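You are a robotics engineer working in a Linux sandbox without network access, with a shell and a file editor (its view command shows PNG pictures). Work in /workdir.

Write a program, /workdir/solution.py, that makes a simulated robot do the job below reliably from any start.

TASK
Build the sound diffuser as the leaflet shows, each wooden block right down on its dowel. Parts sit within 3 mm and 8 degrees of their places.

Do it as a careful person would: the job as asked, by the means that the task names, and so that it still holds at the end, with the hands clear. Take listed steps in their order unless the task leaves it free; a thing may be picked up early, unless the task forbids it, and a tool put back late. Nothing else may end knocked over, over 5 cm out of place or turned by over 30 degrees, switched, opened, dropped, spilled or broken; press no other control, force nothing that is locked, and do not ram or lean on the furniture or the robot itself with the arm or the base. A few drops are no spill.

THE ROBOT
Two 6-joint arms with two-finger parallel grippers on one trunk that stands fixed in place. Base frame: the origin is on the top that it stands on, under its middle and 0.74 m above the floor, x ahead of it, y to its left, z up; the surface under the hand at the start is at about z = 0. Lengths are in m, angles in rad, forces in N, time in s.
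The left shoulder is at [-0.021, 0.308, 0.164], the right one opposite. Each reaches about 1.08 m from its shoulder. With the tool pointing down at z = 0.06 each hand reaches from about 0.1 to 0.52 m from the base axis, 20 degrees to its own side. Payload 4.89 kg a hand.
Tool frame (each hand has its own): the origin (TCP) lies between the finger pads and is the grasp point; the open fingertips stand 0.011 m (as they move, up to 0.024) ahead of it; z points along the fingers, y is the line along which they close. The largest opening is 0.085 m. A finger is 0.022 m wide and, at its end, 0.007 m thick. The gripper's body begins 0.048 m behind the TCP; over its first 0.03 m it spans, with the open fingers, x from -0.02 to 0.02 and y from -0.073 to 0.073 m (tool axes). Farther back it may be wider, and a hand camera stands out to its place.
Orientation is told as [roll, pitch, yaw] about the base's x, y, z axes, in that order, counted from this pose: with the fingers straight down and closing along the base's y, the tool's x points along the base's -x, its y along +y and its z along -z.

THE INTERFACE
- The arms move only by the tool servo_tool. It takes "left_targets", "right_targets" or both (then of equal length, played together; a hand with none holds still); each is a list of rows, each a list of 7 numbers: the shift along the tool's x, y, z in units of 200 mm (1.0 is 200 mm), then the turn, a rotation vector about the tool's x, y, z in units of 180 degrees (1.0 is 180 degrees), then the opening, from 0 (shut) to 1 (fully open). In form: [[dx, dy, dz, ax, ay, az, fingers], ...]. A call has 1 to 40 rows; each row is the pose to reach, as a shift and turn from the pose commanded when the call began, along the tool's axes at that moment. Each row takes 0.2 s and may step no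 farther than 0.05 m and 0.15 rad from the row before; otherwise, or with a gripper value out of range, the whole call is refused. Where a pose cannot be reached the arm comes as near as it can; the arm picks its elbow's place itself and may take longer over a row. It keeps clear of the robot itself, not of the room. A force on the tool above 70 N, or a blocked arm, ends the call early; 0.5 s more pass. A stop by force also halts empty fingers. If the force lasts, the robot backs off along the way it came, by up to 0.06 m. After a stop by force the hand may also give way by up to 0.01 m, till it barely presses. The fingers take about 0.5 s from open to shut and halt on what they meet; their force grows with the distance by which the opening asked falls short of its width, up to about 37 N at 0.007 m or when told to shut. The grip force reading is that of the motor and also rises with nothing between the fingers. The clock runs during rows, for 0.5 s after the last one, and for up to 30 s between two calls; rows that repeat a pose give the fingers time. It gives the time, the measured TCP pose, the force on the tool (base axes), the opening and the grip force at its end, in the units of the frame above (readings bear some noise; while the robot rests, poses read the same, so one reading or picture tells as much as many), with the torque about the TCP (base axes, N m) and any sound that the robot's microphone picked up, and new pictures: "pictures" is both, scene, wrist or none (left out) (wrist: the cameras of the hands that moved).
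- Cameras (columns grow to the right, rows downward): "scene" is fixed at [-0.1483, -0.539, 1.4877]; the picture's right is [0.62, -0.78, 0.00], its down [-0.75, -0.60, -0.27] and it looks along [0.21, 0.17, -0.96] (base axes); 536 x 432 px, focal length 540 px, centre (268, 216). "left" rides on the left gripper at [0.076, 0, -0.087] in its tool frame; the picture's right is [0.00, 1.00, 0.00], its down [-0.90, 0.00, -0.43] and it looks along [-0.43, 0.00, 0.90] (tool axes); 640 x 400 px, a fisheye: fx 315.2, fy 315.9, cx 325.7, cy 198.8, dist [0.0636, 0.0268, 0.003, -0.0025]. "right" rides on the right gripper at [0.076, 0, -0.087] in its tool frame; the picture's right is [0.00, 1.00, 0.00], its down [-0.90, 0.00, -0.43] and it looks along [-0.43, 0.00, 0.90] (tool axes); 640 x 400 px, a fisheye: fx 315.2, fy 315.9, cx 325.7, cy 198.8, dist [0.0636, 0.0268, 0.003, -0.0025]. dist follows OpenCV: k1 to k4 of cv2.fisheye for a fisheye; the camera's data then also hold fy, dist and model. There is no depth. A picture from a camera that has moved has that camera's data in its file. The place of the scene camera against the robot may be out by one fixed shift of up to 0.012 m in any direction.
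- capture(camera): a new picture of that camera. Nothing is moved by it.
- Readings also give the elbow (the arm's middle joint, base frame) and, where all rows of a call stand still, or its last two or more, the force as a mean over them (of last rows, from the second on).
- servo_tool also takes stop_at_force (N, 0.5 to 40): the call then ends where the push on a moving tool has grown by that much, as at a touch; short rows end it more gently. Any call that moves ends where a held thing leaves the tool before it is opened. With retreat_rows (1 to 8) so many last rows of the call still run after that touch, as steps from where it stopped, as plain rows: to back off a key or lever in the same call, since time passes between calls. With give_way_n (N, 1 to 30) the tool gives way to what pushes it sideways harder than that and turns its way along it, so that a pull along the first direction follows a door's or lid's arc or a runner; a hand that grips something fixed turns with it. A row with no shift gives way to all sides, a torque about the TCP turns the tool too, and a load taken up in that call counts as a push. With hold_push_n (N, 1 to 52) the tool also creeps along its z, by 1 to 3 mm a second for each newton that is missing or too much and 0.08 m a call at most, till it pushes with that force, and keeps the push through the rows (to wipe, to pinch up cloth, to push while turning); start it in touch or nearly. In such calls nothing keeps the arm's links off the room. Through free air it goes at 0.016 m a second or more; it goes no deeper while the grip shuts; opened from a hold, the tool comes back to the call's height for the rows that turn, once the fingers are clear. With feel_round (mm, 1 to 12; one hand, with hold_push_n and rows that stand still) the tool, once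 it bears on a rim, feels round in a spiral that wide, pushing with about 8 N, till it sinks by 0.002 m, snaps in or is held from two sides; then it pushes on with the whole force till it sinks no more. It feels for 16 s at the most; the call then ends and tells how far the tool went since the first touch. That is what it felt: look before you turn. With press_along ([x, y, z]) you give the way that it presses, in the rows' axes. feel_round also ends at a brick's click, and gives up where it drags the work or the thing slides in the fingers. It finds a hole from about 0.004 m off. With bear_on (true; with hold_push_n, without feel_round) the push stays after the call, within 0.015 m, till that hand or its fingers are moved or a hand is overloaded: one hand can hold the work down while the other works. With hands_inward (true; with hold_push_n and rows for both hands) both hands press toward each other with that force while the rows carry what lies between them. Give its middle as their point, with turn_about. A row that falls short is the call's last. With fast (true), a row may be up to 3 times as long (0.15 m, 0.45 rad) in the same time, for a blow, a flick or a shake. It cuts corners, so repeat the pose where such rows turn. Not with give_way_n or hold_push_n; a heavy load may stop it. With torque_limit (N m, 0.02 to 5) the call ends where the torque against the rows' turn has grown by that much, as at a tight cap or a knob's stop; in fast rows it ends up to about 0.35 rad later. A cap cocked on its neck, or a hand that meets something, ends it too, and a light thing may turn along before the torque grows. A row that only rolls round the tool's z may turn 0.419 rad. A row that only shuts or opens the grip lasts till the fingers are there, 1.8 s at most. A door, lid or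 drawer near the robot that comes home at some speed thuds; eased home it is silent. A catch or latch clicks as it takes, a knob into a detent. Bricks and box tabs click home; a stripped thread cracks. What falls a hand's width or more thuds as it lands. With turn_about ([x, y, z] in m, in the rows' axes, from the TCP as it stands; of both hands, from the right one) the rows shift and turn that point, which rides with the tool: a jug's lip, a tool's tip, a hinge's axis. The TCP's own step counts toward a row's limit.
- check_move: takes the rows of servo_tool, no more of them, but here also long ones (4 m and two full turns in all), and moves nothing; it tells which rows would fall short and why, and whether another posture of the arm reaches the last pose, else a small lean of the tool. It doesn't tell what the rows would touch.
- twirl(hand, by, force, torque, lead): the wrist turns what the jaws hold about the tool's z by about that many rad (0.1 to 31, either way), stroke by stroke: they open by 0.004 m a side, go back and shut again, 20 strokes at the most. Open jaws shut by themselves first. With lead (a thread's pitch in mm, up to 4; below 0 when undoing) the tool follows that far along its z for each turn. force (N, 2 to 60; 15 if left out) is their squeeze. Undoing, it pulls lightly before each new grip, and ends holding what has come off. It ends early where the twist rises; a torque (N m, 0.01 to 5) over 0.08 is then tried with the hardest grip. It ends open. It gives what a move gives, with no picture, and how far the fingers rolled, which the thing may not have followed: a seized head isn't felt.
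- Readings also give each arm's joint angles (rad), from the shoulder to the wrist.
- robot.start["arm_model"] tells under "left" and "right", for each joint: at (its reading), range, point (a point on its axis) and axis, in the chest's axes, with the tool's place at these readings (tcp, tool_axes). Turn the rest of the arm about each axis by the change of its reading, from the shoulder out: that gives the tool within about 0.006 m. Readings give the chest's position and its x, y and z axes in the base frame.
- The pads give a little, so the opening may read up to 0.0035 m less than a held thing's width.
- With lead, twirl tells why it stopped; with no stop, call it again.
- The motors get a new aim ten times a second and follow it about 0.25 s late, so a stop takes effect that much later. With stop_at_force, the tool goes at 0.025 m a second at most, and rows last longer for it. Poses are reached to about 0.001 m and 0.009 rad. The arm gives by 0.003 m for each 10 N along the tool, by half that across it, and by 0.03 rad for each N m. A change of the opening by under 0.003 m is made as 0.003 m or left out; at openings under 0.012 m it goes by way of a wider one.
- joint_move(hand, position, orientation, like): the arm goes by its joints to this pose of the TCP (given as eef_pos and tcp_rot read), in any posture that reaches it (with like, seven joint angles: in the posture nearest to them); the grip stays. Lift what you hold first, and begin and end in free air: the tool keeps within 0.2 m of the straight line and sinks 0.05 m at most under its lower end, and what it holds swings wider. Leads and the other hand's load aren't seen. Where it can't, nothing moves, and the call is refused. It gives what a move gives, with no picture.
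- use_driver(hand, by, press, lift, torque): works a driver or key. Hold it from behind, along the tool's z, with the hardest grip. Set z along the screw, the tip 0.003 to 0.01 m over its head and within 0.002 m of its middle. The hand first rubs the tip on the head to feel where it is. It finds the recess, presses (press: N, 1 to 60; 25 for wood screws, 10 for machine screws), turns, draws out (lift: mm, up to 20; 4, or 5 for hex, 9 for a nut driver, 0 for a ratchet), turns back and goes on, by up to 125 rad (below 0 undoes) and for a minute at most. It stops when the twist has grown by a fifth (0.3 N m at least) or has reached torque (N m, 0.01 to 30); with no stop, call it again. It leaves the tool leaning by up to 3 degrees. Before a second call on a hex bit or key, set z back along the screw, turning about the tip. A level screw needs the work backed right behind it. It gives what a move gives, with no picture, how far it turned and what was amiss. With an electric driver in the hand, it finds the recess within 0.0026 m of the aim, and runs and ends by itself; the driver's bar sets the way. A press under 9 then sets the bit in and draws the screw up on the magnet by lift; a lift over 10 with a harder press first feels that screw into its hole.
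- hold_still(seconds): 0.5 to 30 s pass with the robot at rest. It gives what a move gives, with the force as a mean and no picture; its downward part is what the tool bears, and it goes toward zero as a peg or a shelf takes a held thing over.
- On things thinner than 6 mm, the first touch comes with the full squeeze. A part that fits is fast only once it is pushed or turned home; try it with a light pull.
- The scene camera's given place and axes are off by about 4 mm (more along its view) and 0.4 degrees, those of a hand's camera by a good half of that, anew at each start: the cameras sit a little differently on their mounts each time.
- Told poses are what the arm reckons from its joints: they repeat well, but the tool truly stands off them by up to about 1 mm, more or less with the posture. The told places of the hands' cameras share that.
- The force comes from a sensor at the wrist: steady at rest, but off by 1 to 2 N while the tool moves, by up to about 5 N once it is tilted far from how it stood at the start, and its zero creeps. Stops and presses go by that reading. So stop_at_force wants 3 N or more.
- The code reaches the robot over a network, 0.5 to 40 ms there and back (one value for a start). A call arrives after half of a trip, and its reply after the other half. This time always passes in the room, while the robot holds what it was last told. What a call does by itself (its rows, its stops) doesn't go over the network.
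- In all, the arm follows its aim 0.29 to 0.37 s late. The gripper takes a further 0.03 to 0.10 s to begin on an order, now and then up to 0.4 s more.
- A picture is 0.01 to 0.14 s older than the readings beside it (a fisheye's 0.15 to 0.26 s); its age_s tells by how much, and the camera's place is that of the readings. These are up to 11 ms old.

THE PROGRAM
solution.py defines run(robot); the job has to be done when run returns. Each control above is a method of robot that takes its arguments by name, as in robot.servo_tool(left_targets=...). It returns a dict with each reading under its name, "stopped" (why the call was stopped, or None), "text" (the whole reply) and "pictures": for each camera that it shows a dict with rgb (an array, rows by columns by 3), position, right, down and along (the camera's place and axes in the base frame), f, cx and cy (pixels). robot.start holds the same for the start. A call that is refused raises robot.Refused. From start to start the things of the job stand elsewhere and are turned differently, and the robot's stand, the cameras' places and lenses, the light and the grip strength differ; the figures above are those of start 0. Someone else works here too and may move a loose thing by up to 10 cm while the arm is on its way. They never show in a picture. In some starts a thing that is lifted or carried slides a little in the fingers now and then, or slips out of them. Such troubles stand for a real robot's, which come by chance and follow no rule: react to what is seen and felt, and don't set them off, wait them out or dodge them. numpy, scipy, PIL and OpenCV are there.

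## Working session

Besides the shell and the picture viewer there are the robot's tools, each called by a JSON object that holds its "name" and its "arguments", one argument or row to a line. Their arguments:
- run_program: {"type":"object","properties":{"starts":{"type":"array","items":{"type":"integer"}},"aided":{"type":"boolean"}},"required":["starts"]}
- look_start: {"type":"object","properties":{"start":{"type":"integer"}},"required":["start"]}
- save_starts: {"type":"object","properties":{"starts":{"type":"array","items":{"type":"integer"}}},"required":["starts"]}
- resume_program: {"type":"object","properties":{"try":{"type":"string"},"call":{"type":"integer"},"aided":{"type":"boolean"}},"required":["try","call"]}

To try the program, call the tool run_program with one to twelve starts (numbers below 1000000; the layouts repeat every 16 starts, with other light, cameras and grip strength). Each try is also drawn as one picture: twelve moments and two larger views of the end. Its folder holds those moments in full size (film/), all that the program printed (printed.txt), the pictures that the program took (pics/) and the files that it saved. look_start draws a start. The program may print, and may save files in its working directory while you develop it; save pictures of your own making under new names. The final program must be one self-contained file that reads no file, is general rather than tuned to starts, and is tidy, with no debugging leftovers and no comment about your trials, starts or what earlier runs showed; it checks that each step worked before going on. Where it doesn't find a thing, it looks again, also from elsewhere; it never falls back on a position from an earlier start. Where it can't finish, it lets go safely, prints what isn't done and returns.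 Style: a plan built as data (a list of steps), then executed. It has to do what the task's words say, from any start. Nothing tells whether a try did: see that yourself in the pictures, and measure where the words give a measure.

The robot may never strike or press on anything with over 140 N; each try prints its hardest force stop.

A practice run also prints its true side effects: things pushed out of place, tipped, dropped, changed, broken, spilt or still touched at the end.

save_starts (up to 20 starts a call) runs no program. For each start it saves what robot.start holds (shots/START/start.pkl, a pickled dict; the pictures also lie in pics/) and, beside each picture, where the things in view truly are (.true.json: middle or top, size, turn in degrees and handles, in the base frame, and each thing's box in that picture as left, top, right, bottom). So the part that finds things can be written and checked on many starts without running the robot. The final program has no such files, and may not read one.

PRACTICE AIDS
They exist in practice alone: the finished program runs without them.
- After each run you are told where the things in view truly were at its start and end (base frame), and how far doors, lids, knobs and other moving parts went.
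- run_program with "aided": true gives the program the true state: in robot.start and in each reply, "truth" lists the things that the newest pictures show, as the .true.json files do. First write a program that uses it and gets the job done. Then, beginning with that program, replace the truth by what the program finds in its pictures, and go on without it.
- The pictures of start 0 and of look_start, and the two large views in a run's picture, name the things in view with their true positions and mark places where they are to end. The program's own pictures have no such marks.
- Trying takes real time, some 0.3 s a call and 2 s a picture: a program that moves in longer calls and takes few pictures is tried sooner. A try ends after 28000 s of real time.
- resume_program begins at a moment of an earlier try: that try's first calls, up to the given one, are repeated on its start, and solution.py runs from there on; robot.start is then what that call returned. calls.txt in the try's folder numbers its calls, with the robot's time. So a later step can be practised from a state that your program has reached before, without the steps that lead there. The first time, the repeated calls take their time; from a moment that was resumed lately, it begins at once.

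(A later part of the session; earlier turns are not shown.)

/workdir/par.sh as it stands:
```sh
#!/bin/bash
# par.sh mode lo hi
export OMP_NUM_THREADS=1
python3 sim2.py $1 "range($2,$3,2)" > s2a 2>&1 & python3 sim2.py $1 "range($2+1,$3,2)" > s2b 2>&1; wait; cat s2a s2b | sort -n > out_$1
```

```bash
cd /workdir; cat src/50_job.py
```

```text
# ------------------------------------------------------------------ the job

GRIP_OPENING = 0.030
TOUCH = 7.0  # newtons
BENCH_DEPTH = 0.56


class Builder:
    """Carries out the steps of the plan. A step raises Trouble if it cannot be seen to have worked."""

    def __init__(self, robot):
        self.arms = [Arm(robot, side) for side in ("right", "left")]
        self.bench = Bench()
        self.planner = Planner(self.arms, self.bench)

    # moving

    def rest(self, arm):
        if not arm.resting:
            self.fly(arm, self.planner.route(arm, self.planner.rest_joints(arm)))
            arm.resting = True

    def travel(self, arm, tcp, opening=None):
        """Go through the air to this pose, once the other arm has made room."""
        self.rest(self.planner.other(arm))
        way = self.planner.route(arm, arm.joints_for(tcp))
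        arm.resting = arm.resting and not way
        self.fly(arm, way, opening)

    def fly(self, arm, way, opening=None):
        if not way:
            raise Trouble(f"the {arm.side} arm has no clear way")
        stop = arm.follow(way, opening)
        if not stop and arm.miss(way[-1]) > 0.004:
            arm.aim = arm.tcp
            stop = arm.follow(straight(arm.aim, way[-1]))
        self.check_grip(arm)
        if stop not in (None, SHORT) or arm.miss(way[-1]) > 0.01:
            arm.aim, places = arm.tcp, np.array(way + way[-1:] * 2)[:, :3, 3]
            self.planner.snags[arm].append(places[np.argmin(length(places - arm.tcp[:3, 3])) + 2])
            raise Trouble(f"the {arm.side} arm was held up on its way")

    def check_grip(self, arm):
        if arm.load and not arm.holding:
            raise Trouble(f"the {arm.load.wood} block slipped from the fingers")

    def lower(self, arm, tcp, height, slant=0.0):
        """Come down toward the pose, to this height over it, or till the tool touches. Tell whether it touched.

        A height below the pose asks for a touch, and the way is taken more slowly.
        """
        arm.perch = hover(tcp, slant)
        way = (arm.perch - tcp) / (arm.perch - tcp)[2, 3]
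        start, end = tcp + way * (arm.aim[2, 3] - tcp[2, 3]), tcp + way * height
        step = 0.003 if height < 0 else 0.04
        stop = arm.follow(straight(arm.aim, start) + straight(start, end, step), stop_at_force=TOUCH)
        self.check_grip(arm)
        if stop == SHORT and arm.tcp[2, 3] > tcp[2, 3] + 0.004:
            self.give_up(arm, tcp)
        return bool(stop) or arm.tcp[2, 3] > end[2, 3] + 0.003

    def give_up(self, arm, tcp):
        self.planner.refused.append((arm.side, tcp))
        raise Trouble(f"a pose is out of the {arm.side} arm's reach")

    def rise(self, arm):
        if arm.perch is not None:
            perch, arm.perch = arm.perch, None
            self.fly(arm, straight(arm.aim, perch))

    # looking

    def look(self, arm):
        """Take a picture; it also tells how a held block sits."""
        picture = arm.picture()
        self.check_grip(arm)
        rods = arm.links()[:LINKS] + self.planner.other(arm).links() + TRUNK
        blinds = moved(arm.tcp, hand_boxes(arm.width)) + [rod_box(*rod) for rod in rods]
        view = View(picture, arm.mount, blinds, self.bench.things())
        if arm.load:
            self.follow_load(arm, view)
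            view.blinds += moved(arm.tcp, [arm.load.solid])
        return view

    def look_at(self, target, distance, earlier=(), arms=None, sight=-UP):
        """A picture of the target from a new side, or None if no hand can get there."""
        arms = arms or [arm for arm in self.arms if arm.load] or self.arms
        for arm, tcp in self.planner.viewpoints(target, distance, earlier, arms, sight)[:6]:
            try:
                self.travel(arm, tcp)
                return self.look(arm)
            except Trouble:
                if arm.load and not arm.holding:
                    raise
        return None

    def search(self, around, spread, distance, sight=-UP):
        """Yield pictures and their targets round a place, always of the spots that were seen least."""
        spots = level_grid((BENCH_DEPTH / 2, around[1]), 0.9, 0.03, 0.04).reshape(-1, 3)
        spots = spots[(spots[:, 0] > 0) & (spots[:, 0] < BENCH_DEPTH)]
        worth = np.exp(-length(spots[:, :2] - around) / spread)
        nearby = np.exp(-(length(spots[:, None] - spots) / 0.12) ** 2)
        views = []
        for _ in range(14):
            n = np.argmax(nearby @ worth / np.sqrt(nearby.sum(axis=1)))
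            worth *= 1 - 0.6 * nearby[n]
            view = self.look_at(spots[n], distance, views, sight=sight)
            if view:
                yield view, spots[n]
                views.append(view)
                worth[view.sees(spots, self.bench.things()) & (length(spots - view.eye) < 1.3 * distance)] *= 0.25

    def take_in(self, view, centre, radius, wary=False):
        """Bring what is known of the blocks round this place in line with the picture.

        A fallen block may pass for a standing one, so a wary look takes only a close match for sure at a new place.
        """
        bench = self.bench
        near = [block for block in bench.blocks if length(block.pose[:2, 3] - centre[:2]) < radius]
        for block in near:
            seen = judge_block(view, block.wood, block.pose, bench.known(block), 0.005, colour_weight=0.4)
            if not block.doubtful and seen.distance < max(block.distance, 0.3):
                block.doubtful = seen.merit < 0.45
                if not block.doubtful:
                    block.pose, block.distance = seen.pose, seen.distance
            if not block.doubtful and seen.merit > 0.45:
                block.note_ends(view, bench.known(block))
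        found = find_standing(view, centre, radius, bench.known(), [block for block in near if block.doubtful])
        for block in found:
            if wary and block.merit < 0.85 and all(apart(block.pose, place) > 0.004 for place in bench.shaken):
                block.doubtful = True
        bench.extent += [block.pose[:2, 3] for block in found if not block.doubtful and len(bench.extent) <= len(CELLS)]
        bench.add(found, [view])

    def follow_board(self, view):
        """Measure the board anew, if enough of it is in sight. Return its pose, or None if it is not where it lay."""
        bench = self.bench
        others = [block.solid for block in bench.blocks]
        reach, play = (0.005, 0.005, 0, 0, 0, 0.03), (0, 0, 0.001, 0.004, 0.004, 0)
        fit = fit_board(view, bench.board, bench.built, others, reach, play)
        if fit.support < 0.55 or len(fit.points) < 12:
            return None if fit.missed > 15 else bench.board
        bench.board = on_table(*fit.pose[:2, 3], yaw_of(fit.pose))
        return fit.pose

    def follow_load(self, arm, view):
        """Measure how the block sits in the fingers; it may have slid or turned in them."""
        wood, frame, near = arm.load.wood, arm.tcp @ arm.load.pose, (0.002, 0.002, 0.001, 0.003, 0.01, 0.01)
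        fit = fit_block(view, wood, frame, [], near)
        for turn in (0, -0.25, 0.25, -0.5, 0.5):
            if fit.support < 0.85:
                guess = arm.tcp @ pose((0, 0, 0.012), (0, turn, 0)) @ pose((0, 0, -0.012)) @ arm.load.pose
                slid = fit_block(view, wood, guess, [], (0.008, 0.001, 0.012, 0, 0.15, 0))
                slid = fit_block(view, wood, slid.pose, [], near)
                if slid.support > 0.65 and slid.support * len(slid.points) > 1.1 * fit.support * len(fit.points):
                    fit = slid
        if fit.support > 0.5:
            arm.load.pose = np.linalg.inv(arm.tcp) @ fit.pose

    # the steps of the survey

    def lift_hands(self):
        for arm in self.arms:
            self.fly(arm, straight(arm.aim, raised(arm.aim, max(ROOM_TOP + 0.12 - arm.aim[2, 3], 0))))

    def find_board(self):
        bench = self.bench
        around = (BENCH_MIDDLE, -0.25) if bench.board is None else bench.board[:2, 3]
        for view, _ in self.search(around, 0.25, 0.42):
            board = find_board(view, bench.built)
            if board is not None:
                bench.board = board
                bench.extent.append(board[:2, 3])
                return
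        raise Trouble("the board was not found")

    def calibrate(self, arm):
        """Learn how the hand's camera sits, from pictures of the board from several sides."""
        bench, views, fits = self.bench, [], []
        for _ in range(9):
            view = self.look_at(raised(bench.board, DOWEL_TOP)[:3, 3], 0.27, views, [arm])
            if not view:
                break
            fit = fit_board(view, bench.board, bench.built, [], (0.015, 0.015, 0.008, 0, 0, 0.04))
            if fit.support < 0.55:
                self.find_board()
                continue
            views, fits = views[-3:] + [view], fits[-3:] + [fit]
            if len(views) == 4:
                board = on_table(*fits[0].pose[:2, 3], yaw_of(fits[0].pose))
                mount, board, _ = calibrate(views, fits, board)
                fits = [fit_board(view, board, bench.built, [], (0.002, 0.002, 0, 0, 0, 0.01)) for view in views]
                mount, board, miss = calibrate(views, fits, board)
                if miss < 0.4:
                    arm.mount, arm.calibrated, bench.board = mount, True, board
                    break

    def calibrate_cameras(self):
        """The nearer hand's camera is needed; the work can go on without the farther one's."""
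        arms = sorted(self.arms, key=lambda arm: length(arm.base - self.bench.board[:3, 3]))
        for arm in arms:
            self.calibrate(arm)
        if not arms[0].calibrated:
            raise Trouble(f"the {arms[0].side} camera could not be calibrated")

    def read_leaflet(self):
        for view, _ in self.search((0.46, self.bench.board[1, 3]), 0.15, 0.33, unit(np.array([0.6, 0, -0.8]))):
            self.bench.leaflet = find_leaflet(view, [])
            if self.bench.leaflet:
                return
        raise Trouble("the leaflet could not be read")

    def find_blocks(self, woods=tuple(HEIGHT)):
        """Look till all blocks of these woods are accounted for: from place to place, and closely at doubtful ones."""
        bench, views = self.bench, []
        lost = [block.pose for block in bench.blocks if block.doubtful]
        looks = self.search(lost[-1][:2, 3], 0.1, 0.33) if lost else self.search(bench.board[:2, 3], 0.5, 0.38)
        for turn in range(36):
            if not bench.wanted(woods):
                return
            hints = [block for block in bench.blocks if block.doubtful and block.wood in woods and block.merit > 0]
            hint = max(hints, key=lambda block: block.merit) if hints and turn % 3 and (lost or turn > 2) else None
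            if hint:
                view, target = self.look_at(hint.pose[:3, 3], 0.27, views), hint.pose[:3, 3]
            else:
                view, target = next(looks, (None, None))
            if view:
                views.append(view)
                self.take_in(view, target, 0.33, wary=bool(lost) and turn < 5)
                if lost or turn > 12:
                    bench.add(find_fallen(views[-5:], bench.wanted(woods), bench.known()), views[-5:])
            if hint in bench.blocks:
                hint.merit -= 0.5

    def find_hole(self, block):
        """Look at a fallen block's ends. If neither shows, it is stood up on a guess, and looked at then."""
        axis, views = block.pose[:3, 2] * np.copysign(1, block.pose[2, 2]), []
        for outward in (axis, -axis, axis, -axis):
            if block.proof < PROOF and not block.doubtful:
                end = block.pose[:3, 3] + outward * HEIGHT[block.wood] / 2
                view = self.look_at(end, 0.27, views, sight=-unit(1.2 * outward + UP))
                if view:
                    views.append(view)
                    self.take_in(view, end, 0.13)
        block.proof = max(block.proof, PROOF)

    def look_round(self, block):
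        """See what else stands near a block that has rolled away from the kit, before a hand goes there."""
        bench, views = self.bench, []
        for _ in range(5):
            views += filter(None, [self.look_at(block.pose[:3, 3], 0.36, views)])
        if views:
            bench.clutter = find_clutter(views, block.pose[:2, 3], bench.known())
            bench.strays.append(block)

    def inspect(self, cells, view=None):
        """Look till these blocks are seen to sit right on their dowels, and return those that were not.

        Any block that is twice seen askew counts as loose again, if a hand can get at it.
        """
        bench, views, waiting, askew = self.bench, [], set(cells), set()
        for _ in range(4):
            middle = bench.board @ cell_pose(np.mean(list(waiting or CELLS), axis=0), 0.06)
            view = view or self.look_at(middle[:3, 3], 0.27, views)
            if view and self.follow_board(view) is None:
                self.find_board()
            elif view:
                for cell, wood in list(bench.built.items()):
                    place = bench.board @ seat(cell, wood)
                    others = [solid for solid in bench.known() if apart(solid.pose, place) > 0.001]
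                    frame = seen_on_dowel(view, wood, place, others)
                    if frame is place:
                        waiting.discard(cell)
                    elif frame is not None and cell in askew \
                            and self.planner.can_take(wood, frame, top_grasps(wood), others)[0]:
                        print(f"a {wood} block sits askew and is set anew")
                        bench.loosen(Block(wood, frame, cell=cell))
                        waiting.discard(cell)
                    elif frame is not None:
                        askew.add(cell)
                        waiting.add(cell)
            if not waiting:
                break
            views, view = views + [view] * bool(view), None
        return waiting

    # the steps of the building

    def set_block(self, count):
        """Go on till so many blocks are on their dowels, wood by wood, making room or trying anew as need be."""
        bench = self.bench
        for _ in range(30):
            if len(bench.built) >= count:
                return
            if bench.unsettled and apart(bench.blocks[-1].pose, bench.board) < 0.35:
                self.inspect(bench.built)
            wood = first(wood for wood in HEIGHT if bench.free_cells(wood))
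            self.find_blocks({wood, *(block.wood for block in bench.blocks if block.doubtful)})
            bench.settle()
            right, left = bench.span(0.03)
            for block in bench.sure():
                if not right < block.pose[1, 3] < left and block not in bench.strays:
                    self.look_round(block)
                if not block.standing:
                    self.find_hole(block)
            if all(not block.doubtful for block in bench.blocks):
                self.make(self.choose(wood))
        raise Trouble("too many attempts")

    def choose(self, wood):
        """The next move toward setting a block of this wood. Failed poses get another try if nothing else is left."""
        planner = self.planner
        move = planner.next_move(wood, planner.next_cell(wood))
        if not move and planner.refused:
            planner.refused.clear()
            return self.choose(wood)
        if not move:
            raise Trouble("no block can be brought to the next dowel")
        return move

    def make(self, move):
        try:
            if not self.planner.other(move.arm).resting:
                self.rest(self.planner.other(move.arm))
            elif move.dragged:
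                self.drag(move)
            else:
                self.pick(move)
                self.insert(move) if move.cell else self.put_down(move)
        except Trouble as trouble:
            print(f"{trouble}; trying anew")
            self.free_hand(move)

    def look_over(self):
        self.inspect(self.bench.built)
        self.set_block(len(CELLS))

    def reach_for(self, move):
        """Bring the open fingers round the block, looking at it on the way. Return its frame."""
        arm, block, start, grasp = move.arm, move.block, move.start, move.grasp
        slant = self.planner.slant(move, start)
        try:
            self.travel(arm, hover(start @ grasp, slant), openings(block.wood, grasp))
        except Trouble:
            self.planner.refused.append((arm.side, start @ grasp))
            raise
        for tcp in (start @ grasp, move.end @ grasp):
            if not arm.reaches(tcp):
                self.give_up(arm, tcp)
        if block.cell:
            self.bench.loosen(block)
        for height in (GRIP_DEPTH + 0.015, 0):
            before = block.pose
            self.take_in(self.look(arm), block.pose[:3, 3], 0.13)
            start = block.pose @ np.linalg.inv(before) @ start
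            changed = any(other.doubtful for other in self.bench.blocks + [block])
            if changed or self.planner.best_frame(move, start[None]) is None:
                raise Trouble(f"the {block.wood} block cannot be taken as planned")
            if self.lower(arm, start @ grasp, height, slant):
                self.planner.refused.append((arm.side, start @ grasp))
                block.doubtful = True
                raise Trouble("the fingers met something")
        return start

    def drag(self, move):
        """Pinch the block and draw it along, just off the bench. Where it ends up is looked at afterwards."""
        self.reach_for(move)
        arm, shift, opening = move.arm, pose(move.end[:3, 3] - move.start[:3, 3]), move.arm.opening
        move.block.pose, move.block.doubtful, start = move.end, True, arm.aim
        arm.grip(GRIP_OPENING)
        way = straight(raised(start, 0.003), raised(shift @ start, 0.003), 0.005) + [shift @ start]
        arm.follow(way, stop_at_force=TOUCH)
        arm.perch = hover(arm.aim, self.planner.slant(move, move.end))
        self.let_go(arm, opening)

    def pick(self, move):
        arm, block, start = move.arm, move.block, self.reach_for(move)
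        arm.grip(GRIP_OPENING)
        if not arm.holding:
            block.doubtful = True
            raise Trouble(f"the fingers did not close on the {block.wood} block")
        self.bench.blocks.remove(block)
        arm.load = Block(block.wood, np.linalg.inv(arm.tcp) @ start)
        self.rise(arm)

    def insert(self, move):
        arm, bench, wood, cell = move.arm, self.bench, move.block.wood, move.cell
        for _ in range(3):
            end = self.planner.best_frame(move, quarters(bench.board @ seat(cell, wood)), True)
            if end is None:
                raise Trouble("the dowel is out of reach")
            self.travel(arm, hover(end @ move.grasp))
            if self.slide_on(arm, cell, np.linalg.inv(bench.board) @ end):
                bench.built[cell] = wood
                self.let_go(arm, RELEASE_OPENING)
                if cell in self.inspect([cell], self.look(arm)):
                    bench.lose(bench.built.pop(cell), end)
                return
            self.rise(arm)
            neighbours = bench.neighbours(cell)
            self.inspect(neighbours)
            if neighbours != bench.neighbours(cell):
                raise Trouble(f"another block kept the {wood} block from its dowel")
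        self.planner.refused.append((arm.side, end @ move.grasp))
        raise Trouble(f"the {wood} block does not go onto its dowel")

    def slide_on(self, arm, cell, place):
        """Lower the block to its place on the board, measuring both on the way. Tell whether it got right down."""
        bench = self.bench
        tops = [FLOOR + HEIGHT[bench.built[other]] for other in bench.neighbours(cell)]
        for height in (max(tops, default=DOWEL_TOP) - FLOOR + 0.008, -0.005):
            board = self.follow_board(self.look(arm))
            if board is None:
                self.rise(arm)
                self.find_board()
                return False
            if self.lower(arm, board @ place @ np.linalg.inv(arm.load.pose), height) != (height < 0):
                return False
        for _ in range(3):
            if self.clearance(arm) > FLOOR + 0.006:
                arm.feel_round()
                self.check_grip(arm)
            if self.clearance(arm) > FLOOR + 0.006:
                self.look(arm)
        return self.clearance(arm) < FLOOR + 0.006

    def clearance(self, arm):
        """How high the held block's underside is over the bench."""
        frame = arm.tcp @ arm.load.pose
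        return frame[2, 3] - abs(frame[2, :3]) @ arm.load.solid.half

    def put_down(self, move):
        arm, wood, slant = move.arm, move.block.wood, self.planner.slant(move, move.end)
        self.travel(arm, hover(move.end @ move.grasp, slant))
        solid = Box(move.end, block_half(wood))
        for height in (0.02, -0.012):
            view = self.look(arm)
            self.take_in(view, move.end[:3, 3], 0.13)
            if self.planner.best_frame(move, move.end[None]) is None:
                raise Trouble("the spot for the block is not free")
            tcp = move.end @ np.linalg.inv(arm.load.pose)
            if height > 0 and not looks_bare(view, solid, self.bench.things()) \
                    or self.lower(arm, tcp, height, slant) and self.clearance(arm) > 0.006:
                self.bench.litter.append(solid)
                raise Trouble("something lies on the spot for the block")
        self.bench.blocks.append(Block(wood, move.end, proof=PROOF))
        self.let_go(arm, PICK_OPENING)
        self.take_in(self.look(arm), move.end[:3, 3], 0.13)

    def let_go(self, arm, opening):
        arm.load = None
        arm.grip(opening)
        self.rise(arm)

    def free_hand(self, move):
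        """After trouble, bring the hand back up, empty."""
        arm = move.arm
        for _ in range(4):
            try:
                if arm.load and not arm.holding:
                    self.bench.lose(arm.load.wood, arm.tcp)
                    arm.load = None
                if not arm.load:
                    return self.let_go(arm, max(arm.opening, arm.width + 0.012 * (arm.opening < SIDE)))
                self.rise(arm)
                move = self.planner.put_away(move) or move._replace(end=move.start)
                return self.put_down(move)
            except Trouble as trouble:
                print(f"{trouble}; trying anew")
        raise Trouble("there is no room to put the block down")

    def withdraw(self):
        """Bring the arms to rest. A block that is still in the fingers is first lowered till it bears, and let go."""
        for arm in self.arms:
            if arm.load and arm.holding:
                self.lower(arm, raised(arm.aim, -self.clearance(arm)), -0.005)
            if arm.load:
                self.let_go(arm, PICK_OPENING)
            self.rest(arm)


def building_steps(builder):
    """Wood by wood, as the leaflet orders."""
    woods = sorted(builder.bench.leaflet.pattern.values(), key=list(HEIGHT).index)
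    steps = [(f"set {wood} block {woods[:n].count(wood)}", builder.set_block, n) for n, wood in enumerate(woods, 1)]
    return steps + [("look the diffuser over", builder.look_over)]


def carry_out(plan):
    """Do the steps in their order. Tell whether all of them worked."""
    for number, (_, action, *arguments) in enumerate(plan):
        try:
            action(*arguments)
        except Exception as trouble:  # whatever it is, the hands have yet to let go and withdraw
            print(f"Stopped: {trouble}. Not done: " + "; ".join(step[0] for step in plan[number:]) + ".")
            return False
    return True


def run(robot):
    builder = Builder(robot)
    survey = [("lift the hands", builder.lift_hands),
              ("find the board", builder.find_board),
              ("calibrate the hands' cameras", builder.calibrate_cameras),
              ("read the leaflet", builder.read_leaflet),
              ("find the blocks", builder.find_blocks)]
    built = carry_out(survey) and carry_out(building_steps(builder))
    print("The diffuser is built." if built else "The diffuser is not finished.")
    carry_out([("withdraw the hands", builder.withdraw)])
```

```bash
cd /workdir; cat sim2.py; (time ./par.sh nominal 0 16) 2>&1 | tail -3; cat out_nominal | cut -c1-200
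```

```text
exec(open('dev.py').read())
W=pickle.load(open('worlds.pkl','rb'));STATE=[]
BASES=[rod_box(np.array([.06,y,0]),np.array([.06,y,.1]),.075) for y in(-.42,.42)]+[rod_box(*x) for x in TRUNK]
def put(a,T):
    q=a.joints_for(T);a.aim=a.tcp=T;a.angles=q+2*np.pi*np.round((a.angles-q)/(2*np.pi))
def run_way(a,way):
    for T in way: put(a,T)
def land(P,r,w,c0,spread,turns):
    bench=P.bench
    while True:
        c=c0+r.normal(size=2)*spread;spread+=.002
        q=resting(w,*c,r.uniform(-3.14,3.14),r.choice(turns)*np.pi/2)
        if -.03<c[0]<.56 and box_gaps(q[None],block_half(w)[None],bench.things()+BASES)[0]>0 and min(a.link_gaps(a.joints()[None],[Box(q,block_half(w))])[0] for a in P.arms)>0: break
    bench.blocks.append(Block(w,q));return '(%s%s %.2f %.2f)'%(w[0],'^~ '[round(q[2,2])+1].strip(),*c)
def roll(P,r,w,c0):
    bench=P.bench
    while True:
        a=r.uniform(0,6.28);d=.095*np.exp(r.normal()*.5);yaw=r.uniform(-3.14,3.14);turn=r.choice([0,1,1,1,1,1,1,2])*np.pi/2;gap=.015*r.random()**2
        for dd in np.arange(d,0,-.002):
            c=c0+dd*np.array([np.cos(a),np.sin(a)]);q=resting(w,*c,yaw,turn)
            behind=hidden(np.array([*c0,.02]),np.array([[*c,.02]]),bench.leaflet.solids)[0]
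            if -.07<c[0]<.6 and not behind and box_gaps(q[None],block_half(w)[None],bench.things()+BASES)[0]>gap and min(x.link_gaps(x.joints()[None],[Box(q,block_half(w))])[0] for x in P.arms)>0:
                bench.blocks.append(Block(w,q));return '(%s%s %.2f %.2f)'%(w[0],'^~ '[round(q[2,2])+1].strip(),*c)
def settle_on(bench,r,w,c):
    """crude physics: sink a block from above"""
    floor=[box(bench.board,(-.1135,-.0925,0),(.1135,.0925,FLOOR))]+[box(bench.board,(s*.1075,-.0925,0),(s*.1135,.0925,.025)) for s in(-1,1)]+[box(bench.board,(-.1135,s*.0865,0),(.1135,s*.0925,.025)) for s in(-1,1)]
    obs=floor+bench.things()[1:]+bench.dowels()+[BENCH_TOP]+BASES;h=np.tile(block_half(w),(60,1))
    q=pose((*c,.2),Rotation.random(random_state=r.integers(1<<30)).as_rotvec())
    for k in range(160):
        s=.006*(.3+.7*r.random())*(1 if k<110 else .25)
        Q=np.tile(q,(60,1,1));Q[:,:3,3]+=r.normal(size=(60,3))*s*[.4,.4,.6]*r.random((60,1))-[0,0,s*.3];Q[:,:3,:3]=Rotation.from_rotvec(r.normal(size=(60,3))*s*15*r.random((60,1))).as_matrix()@q[:3,:3]
        z=np.where(box_gaps(Q,h,obs)>-.0005,Q[:,2,3]+.3*length(Q[:,:2,3]-q[:2,3]),9)
        if z.min()<q[2,3]: q=Q[z.argmin()]
    q=settled(q,w);bench.blocks.append(Block(w,q));return '(%s@ %.2f %.2f %.3f z%.2f)'%(w[0],*q[:3,3],q[2,2])
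def setup(seed,r):
    board,leaf,pattern,blocks=W[seed%16]
    board=board@pose((*r.normal(size=2)*.001,0),(0,0,r.normal()*.005))
    bench=Bench();bench.board=board;bench.leaflet=mkleaf(leaf,pattern);bench.blocks=[Block(w,p@pose((*r.normal(size=2)*.001,0),(0,0,r.normal()*.02))) for w,p in blocks]
    bench.extent=[p[:2,3] for w,p in blocks]
    return planner_for(bench)
def save(P,name):
    b=P.bench;pickle.dump((b.board,tuple(b.leaflet.solids[1]),b.leaflet.pattern,b.built,[(x.wood,x.pose) for x in b.blocks],b.extent,[(a.angles,a.resting) for a in P.arms],P.refused),open(name,'wb'))
def load(name):
    b=Bench();b.board,leaf,pat,b.built,bl,b.extent,arms,ref=pickle.load(open(name,'rb'));b.leaflet=mkleaf(leaf,pat);b.blocks=[Block(*x) for x in bl]
    P=planner_for(b)
    for a,(q,rs) in zip(P.arms,arms): a.angles=q;a.aim=a.tcp=a.posture(q)[0];a.resting=rs
    return P
def play(P,r,slip=0,someone=-1,until=20,board_drops=.25,snap=None):
    bench,arms=P.bench,P.arms;out=[];t=time.time()
    for count in range(len(bench.built)+1,until+1):
        if snap: save(P,snap%(count-1))
        for _ in range(30):
            if len(bench.built)>=count: break
            wood=first(w for w in HEIGHT if bench.free_cells(w));cell=P.next_cell(wood)
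            lo,hi=bench.span(.03);bench.strays=[x for x in bench.blocks if not lo<x.pose[1,3]<hi];m=P.next_move(wood,cell)
            if not m: out.append("FAIL %s %s"%(wood,cell));return False,out
            o=P.other(m.arm)
            if not o.resting:
                way=P.route(o,P.rest_joints(o))
                if not way: out.append('NOREST');return False,out
                run_way(o,way);o.resting=True
                if abs(o.angles[0]-REST[0])>.01: out.append('[%s rest %.1f]'%(o.side[0],o.angles[0]))
                continue
            a=m.arm;g=m.grasp;a.load=None;a.opening=openings(m.block.wood,g);s0=P.slant(m,m.start)
            way=P.route(a,a.joints_for(hover(m.start@g,s0)))
            if not way: out.append('NR1'+a.side[0]);P.refused.append((a.side,m.start@g));continue
            a.resting=False;run_way(a,way);someone-=1
            if m.block.cell: out.append('UNBUILD');bench.loosen(m.block)
            if someone==0 and m.block.standing: bench.blocks.remove(m.block);out.append('MOVED'+land(P,r,m.block.wood,m.block.pose[:2,3],.05,[0]));continue
            if m.dragged and m.end[0,3]<min(m.start[0,3],0)-.002: out.append('EDGE');return False,out
            if m.dragged: put(a,hover(m.end@g,P.slant(m,m.end)));m.block.pose=m.end;out.append('DRAG%s%.0f'%(m.block.wood[0],1e2*apart(m.start,m.end)));continue
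            bench.blocks.remove(m.block);a.load=Block(m.block.wood,np.linalg.inv(g))
            way=P.route(a,a.joints_for(hover(m.end@g,0 if m.cell else P.slant(m,m.end))))
            if not way: out.append('NR2'+a.side[0]);a.load=None;bench.blocks.append(m.block);P.refused.append((a.side,m.start@g));continue
            a.load=None
            if r.random()<slip:
                if m.cell and r.random()<board_drops: run_way(a,way);out.append('SLIP'+settle_on(bench,r,m.block.wood,m.end[:2,3]+r.normal(size=2)*.03));continue
                run_way(a,way[:0 if r.random()<.5 else r.integers(len(way))]);out.append('SLIP'+land(P,r,m.block.wood,a.aim[:2,3],.055,[0,1,1,1,1,2]));continue
            run_way(a,way)
            out.append('%s%s%s%s'%(m.block.wood[0],'L' if a.side=='left' else '','/' if s0 else '','' if m.cell else '>'+'^~ '[round(m.end[2,2])+1].strip()))
            if m.cell: bench.built[cell]=wood
            else: bench.blocks.append(Block(m.block.wood,m.end))
        else: out.append('LOOP');return False,out
    for a in arms:
        if not a.resting and until==20:
            way=P.route(a,P.rest_joints(a))
            if not way: out.append('NOREST end');return False,out
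            run_way(a,way);a.resting=True
    out.append('t %.0f'%(time.time()-t));return True,out
if __name__=='__main__':
    mode=sys.argv[1]
    for s in eval(sys.argv[2]):
        r=np.random.default_rng(s if isinstance(s,int) else 0);pre=''
        if mode=='nominal': P=setup(s,r);ok,out=play(P,r,snap='snaps/%d_%%d.pkl'%s)
        if mode=='slips': P=setup(s,r);ok,out=play(P,r,.15,r.integers(25))
        if mode=='resume': P=load('fails/%s.pkl'%s);ok,out=play(P,r,until=len(P.bench.built)+1)
        if mode in('board','bench','roll'):
            k=r.integers(20);P=load('snaps/%d_%d.pkl'%(s%16,k));b=P.bench;wood=first(w for w in HEIGHT if b.free_cells(w));cell=P.next_cell(wood)
            x=r.choice([x for x in b.blocks if x.wood==wood]);b.blocks.remove(x);c=(b.board@seat(cell,wood))[:2,3]
            pre=settle_on(b,r,wood,c+r.normal(size=2)*.03) if mode=='board' else roll(P,r,wood,x.pose[:2,3]+(c-x.pose[:2,3])*r.random()*(r.random()<.4)) if mode=='roll' else land(P,r,wood,x.pose[:2,3]+(c-x.pose[:2,3])*r.random()**3,.055,[1,1,1,1,2])
            save(P,'/tmp/cur%d.pkl'%(s%2));x=b.blocks[-1];ok,out=play(P,r,until=k+1)
            if ok and x in b.blocks and not x.standing: ok=False;out.append('LEFT')
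            if not ok: P=load('/tmp/cur%d.pkl'%(s%2))
        if not ok and mode!='resume': save(P,'fails/%s%d.pkl'%(mode,s))
        print(s,'L%d'%(s%16) if isinstance(s,int) else '','ok' if ok else 'BAD',pre,' '.join(out),flush=True)
real	8m5.119s
user	15m31.938s
sys	0m3.436s
0 L0 ok  m m m m m c c c c c p p p p p w w w w w t 44
1 L1 ok  m m m m c/> m> mL c c c c cL pL p p p p w w w w w t 76
2 L2 ok  m m m p> m p/> p> m c c/ c c c p p w> w> p p w> p w w w w w t 76
3 L3 ok  m m m m/ DRAGm5 m c c c c c p/ p p w> w> w> p p> p w w w w w t 58
4 L4 ok  m m m m mL c c c c c p p p/ p p w w w w w t 52
5 L5 ok  m m m m m c c/ c c c p p p w> p w> w> p w w w w w t 51
6 L6 ok  m m m mL m c c c c c/ p p p p p w w w w w t 57
7 L7 ok  m m m m m c c c/ c c p p p p p w w w w w t 51
8 L8 ok  m m m m m c c c c c p p p p w> w> w> p w w w w w t 48
9 L9 ok  m/ m mL mL m> m c c c c c p p p p p w w w w w t 53
10 L10 ok  m m m c> m m c c c c c> c p p p p p> w> w> w> p w w w w w t 63
11 L11 ok  m m m m c> p> m c c c c c p p p p w> w> w> p w w w w w t 67
12 L12 ok  m m m m/ p> m> m c c/ c c c p> w> w> w> p p p p p w w w w w t 80
13 L13 ok  m m m m m c c c c c p p p p w> w> w> p w w w w w t 49
14 L14 ok  m m m mL pL> mL cL cL cL cL c p p p p p w w w w w t 65
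15 L15 ok  m m m m m c c c c c p p p p w> w> w> p w w w w w t 52
```

```bash
cd /workdir; ./par.sh slips 0 32; cut -c1-260 out_slips | grep -v " ok " ; grep -c " ok " out_slips; ./par.sh roll 0 160; grep -v " ok " out_roll | cut -c1-200; grep -c " ok " out_roll
```

```text
Still running in the background as job /tmp/bash_jobs.1000/55d202195236 (pid 8200).
```

```bash
cat /tmp/bash_jobs.1000/55d202195236/stdout /tmp/bash_jobs.1000/55d202195236/stderr
```

```text
0 L0 BAD  m m m m m SLIP(c~ 0.27 -0.48) SLIP(p 0.34 -0.53) c>~ c> c c c c c MOVED(p 0.25 -0.69) p p SLIP(p~ 0.20 0.03) SLIP(p~ 0.18 -0.00) p> SLIP(p 0.07 0.02) p p FAIL padauk (1, 0)
4 L4 BAD  m m m MOVED(m 0.25 -0.06) m mL SLIP(c~ 0.23 -0.71) c>~ c> SLIP(c@ 0.37 -0.34 0.045 z0.00) UNBUILD SLIP(m^ 0.28 -0.07) c>~ c> SLIP(m^ 0.21 0.02) m>~ m> m c c c SLIP(c~ 0.25 -0.16) c>~ SLIP(c^ 0.21 -0.18) c>~ cL> cL SLIP(c 0.36 -0.13) p> c p p p/ p p S
26 L10 BAD  m m m m c> m SLIP(c@ 0.42 -0.56 0.027 z-0.00) c c c c FAIL cherry (0, 2)
29
23 L7 BAD (m~ 0.11 -0.33) m t 5 LEFT
63 L15 BAD (c~ 0.16 -0.42) FAIL cherry (2, 0)
158
```

```bash
cd /workdir; grep BAD out_slips; cat plot.py | head -40; cat dev.py
```

```text
0 L0 BAD  m m m m m SLIP(c~ 0.27 -0.48) SLIP(p 0.34 -0.53) c>~ c> c c c c c MOVED(p 0.25 -0.69) p p SLIP(p~ 0.20 0.03) SLIP(p~ 0.18 -0.00) p> SLIP(p 0.07 0.02) p p FAIL padauk (1, 0)
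4 L4 BAD  m m m MOVED(m 0.25 -0.06) m mL SLIP(c~ 0.23 -0.71) c>~ c> SLIP(c@ 0.37 -0.34 0.045 z0.00) UNBUILD SLIP(m^ 0.28 -0.07) c>~ c> SLIP(m^ 0.21 0.02) m>~ m> m c c c SLIP(c~ 0.25 -0.16) c>~ SLIP(c^ 0.21 -0.18) c>~ cL> cL SLIP(c 0.36 -0.13) p> c p p p/ p p SLIP(w@ 0.44 -0.28 0.027 z0.00) w SLIP(w~ 0.31 -0.52) w> w SLIP(w^ 0.22 -0.11) w>~ SLIP(w 0.25 -0.12) SLIP(w 0.20 -0.12) wL w FAIL walnut (3, 0)
26 L10 BAD  m m m m c> m SLIP(c@ 0.42 -0.56 0.027 z-0.00) c c c c FAIL cherry (0, 2)
src=open('sim2.py').read();exec(src[:src.rindex("if __name__")])
COL=dict(maple=(240,220,160),cherry=(220,140,70),padauk=(200,60,50),walnut=(110,80,70))
def plot(P,title='',S=600):
    b=P.bench;im=Image.new('RGB',(520,400),'white');d=ImageDraw.Draw(im);y0=b.board[1,3]
    uv=lambda p:(260-(p[1]-y0+.1)*S,370-p[0]*S)
    def hull(B,col,out='black'):
        pts=np.array([uv(out_of(B.pose,np.array(s)*B.half)) for s in product((-1,1),repeat=3)],np.float32);d.polygon([tuple(p[0]) for p in cv2.convexHull(pts)],fill=col,outline=out)
    hull(b.leaflet.solids[1],(230,230,255));hull(b.fixed({})[0],(170,170,170))
    for c,r in (((.06,-.42),.075),((.06,.42),.075),((0,0),.05)): u,v=uv(c);d.ellipse((u-r*S,v-r*S,u+r*S,v+r*S),fill=(120,160,220))
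    for c,w in b.built.items(): hull(Box(b.board@seat(c,w),block_half(w)),COL[w])
    for x in sorted(b.blocks,key=lambda x:x.pose[2,3]):
        hull(x.solid,COL[x.wood],'black' if x.standing else 'lime')
        if not x.standing: u,v=uv(out_of(x.pose,UP*x.solid.half[2]));d.ellipse((u-2,v-2,u+2,v+2),fill='lime')
    d.text((4,4),title,fill='black');return im
if __name__=='__main__': sheet([plot(load('fails/%s.pkl'%n),n) for n in sys.argv[1:]],3)
import glob,pickle,sys,time
for f in sorted(glob.glob('/workdir/src/[0-9]*.py')): exec(compile(open(f).read(),f,'exec'))
from PIL import Image, ImageDraw
np.set_printoptions(precision=4,suppress=True,linewidth=170)
def logs():
    out={}
    for f in sorted(glob.glob('/workdir/runs/007_start*/log.pkl')):
        out[int(f.split('start')[1].split('/')[0])]=pickle.load(open(f,'rb'))
    return dict(sorted(out.items()))
class FakeRobot:
    def __init__(s,n): s.start=pickle.load(open(f'/workdir/shots/{n}/start.pkl','rb'))
ARMS={k:Arm(FakeRobot(0),k) for k in('left','right')}
def mkview(e,mount=np.eye(4),things=[]):
    a=ARMS[e['side']];o=ARMS['left' if e['side']=='right' else 'right']
    rods=a.posture(a.joints_for(e['tcp']))[1][:LINKS]+o.posture(np.array([-2.2,0,1.4,1.4,np.pi/2,-1.0]))[1]+TRUNK
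    return View(e['pic'],mount,moved(e['tcp'],hand_boxes(e['width']))+[rod_box(*r) for r in rods],things)
def truth(log):
    T={}
    for e in log:
        for t in e['truth']: T[t['name'],tuple(t['centre'])]=t
    b=[t for t in T.values() if t['name']=='dowel board'][0]
    board=on_table(*b['centre'][:2],np.radians(b['yaw']))@pose((0,0.008,0))
    return board,[(t['name'].split()[0],on_table(*t['centre'][:2],np.radians(t['yaw']),HEIGHT[t['name'].split()[0]]/2)) for t in T.values() if t is not b]
def draw(view,items,scale=2,crop=None):
    im=Image.fromarray(view.rgb.astype('uint8')).resize((640*scale,400*scale),Image.BICUBIC);d=ImageDraw.Draw(im)
    for pts,col in items:
        uv=pts if pts.shape[-1]==2 else view.project(pts)
        for u,v in ((uv.reshape(-1,2)+0.5)*scale-0.5): d.ellipse((u-0.8,v-0.8,u+0.8,v+0.8),fill=col)
    return im.crop([c*scale for c in crop]) if crop else im
def sheet(ims,cols,out='/workdir/v/a.png'):
    w=max(i.width for i in ims);h=max(i.height for i in ims)
    W=Image.new('RGB',(w*cols,h*((len(ims)+cols-1)//cols)))
    for k,i in enumerate(ims): W.paste(i,((k%cols)*w,(k//cols)*h))
    W.save(out)
def loadv(run,n):
    import glob as G
    e=pickle.load(open(G.glob(f'/workdir/runs/{run}/v%03d.pkl'%n)[0],'rb'));e['pic']['rgb']=cv2.imdecode(e['pic']['rgb'],1)
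    b=Bench();b.board=e['board'];b.built=e['built'];b.blocks=[Block(*x.values()) for x in e['blocks']];b.leaflet=e['leaflet'] and mkleaf(e['leaflet'],{})
    v=View(e['pic'],e['mount'],[Box(*x) for x in e['blinds']],b.things());v.tcp=e['tcp'];v.load=e['load'] and Block(*e['load'].values());v.side=e['side'];v.e=e
    return v,b
import re
def cases(run):
    out=[];wood=None
    for l in open(f'runs/{run}/log.txt'):
        if 'DROPPED' in l: wood=l.split()[2];xy=np.array(re.findall(r'-?\d+\.\d+',l[l.index('('):]),float)[:2]
        if 'VIEWS' in l: out.append((wood,xy,eval(l[l.index('['):])))
    return out
def prep(s,ns):
    vs=[loadv('014_start'+s,n) for n in ns];b=vs[0][1];vs=[v for v,_ in vs]
    for v in vs:
        f=fit_board(v,b.board,b.built,[x.solid for x in b.blocks],(0.008,0.008,0,0,0,0.05))
        if f.support>.55: b.board=f.pose
        for x in b.sure():
            seen=judge_block(v,x.wood,x.pose,b.fixed()+[o.solid for o in b.sure() if o is not x],.005,.4)
            if seen.distance<.33:
                x.doubtful=seen.merit<.45
                if not x.doubtful: x.pose=seen.pose
    return vs,b
def state(run,n):
    v,b=loadv(run,n)
    w=pickle.load(open(f'runs/{run}/world.pkl','rb'));b.leaflet=mkleaf(w[1],w[2]);b.extent=[p[:2,3] for _,p in w[3]]
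    return v,b,planner_for(b)
def planner_for(b):
    arms=[Arm(FakeRobot(0),k) for k in('right','left')];P=Planner(arms,b)
    for a in arms: a.angles=P.rest_joints(a);a.aim=a.tcp=a.posture(a.angles)[0];a.resting=a.calibrated=True
    return P
def mkleaf(t,pat): return Leaflet([box(t[0]@pose(-np.mean(STAND,axis=0)),*p) for p in (PAGE,STAND)],pat)
```

```bash
cd /workdir; python3 plot.py slips0 slips4 slips26 roll63 roll23
```

```text
(no output)
```

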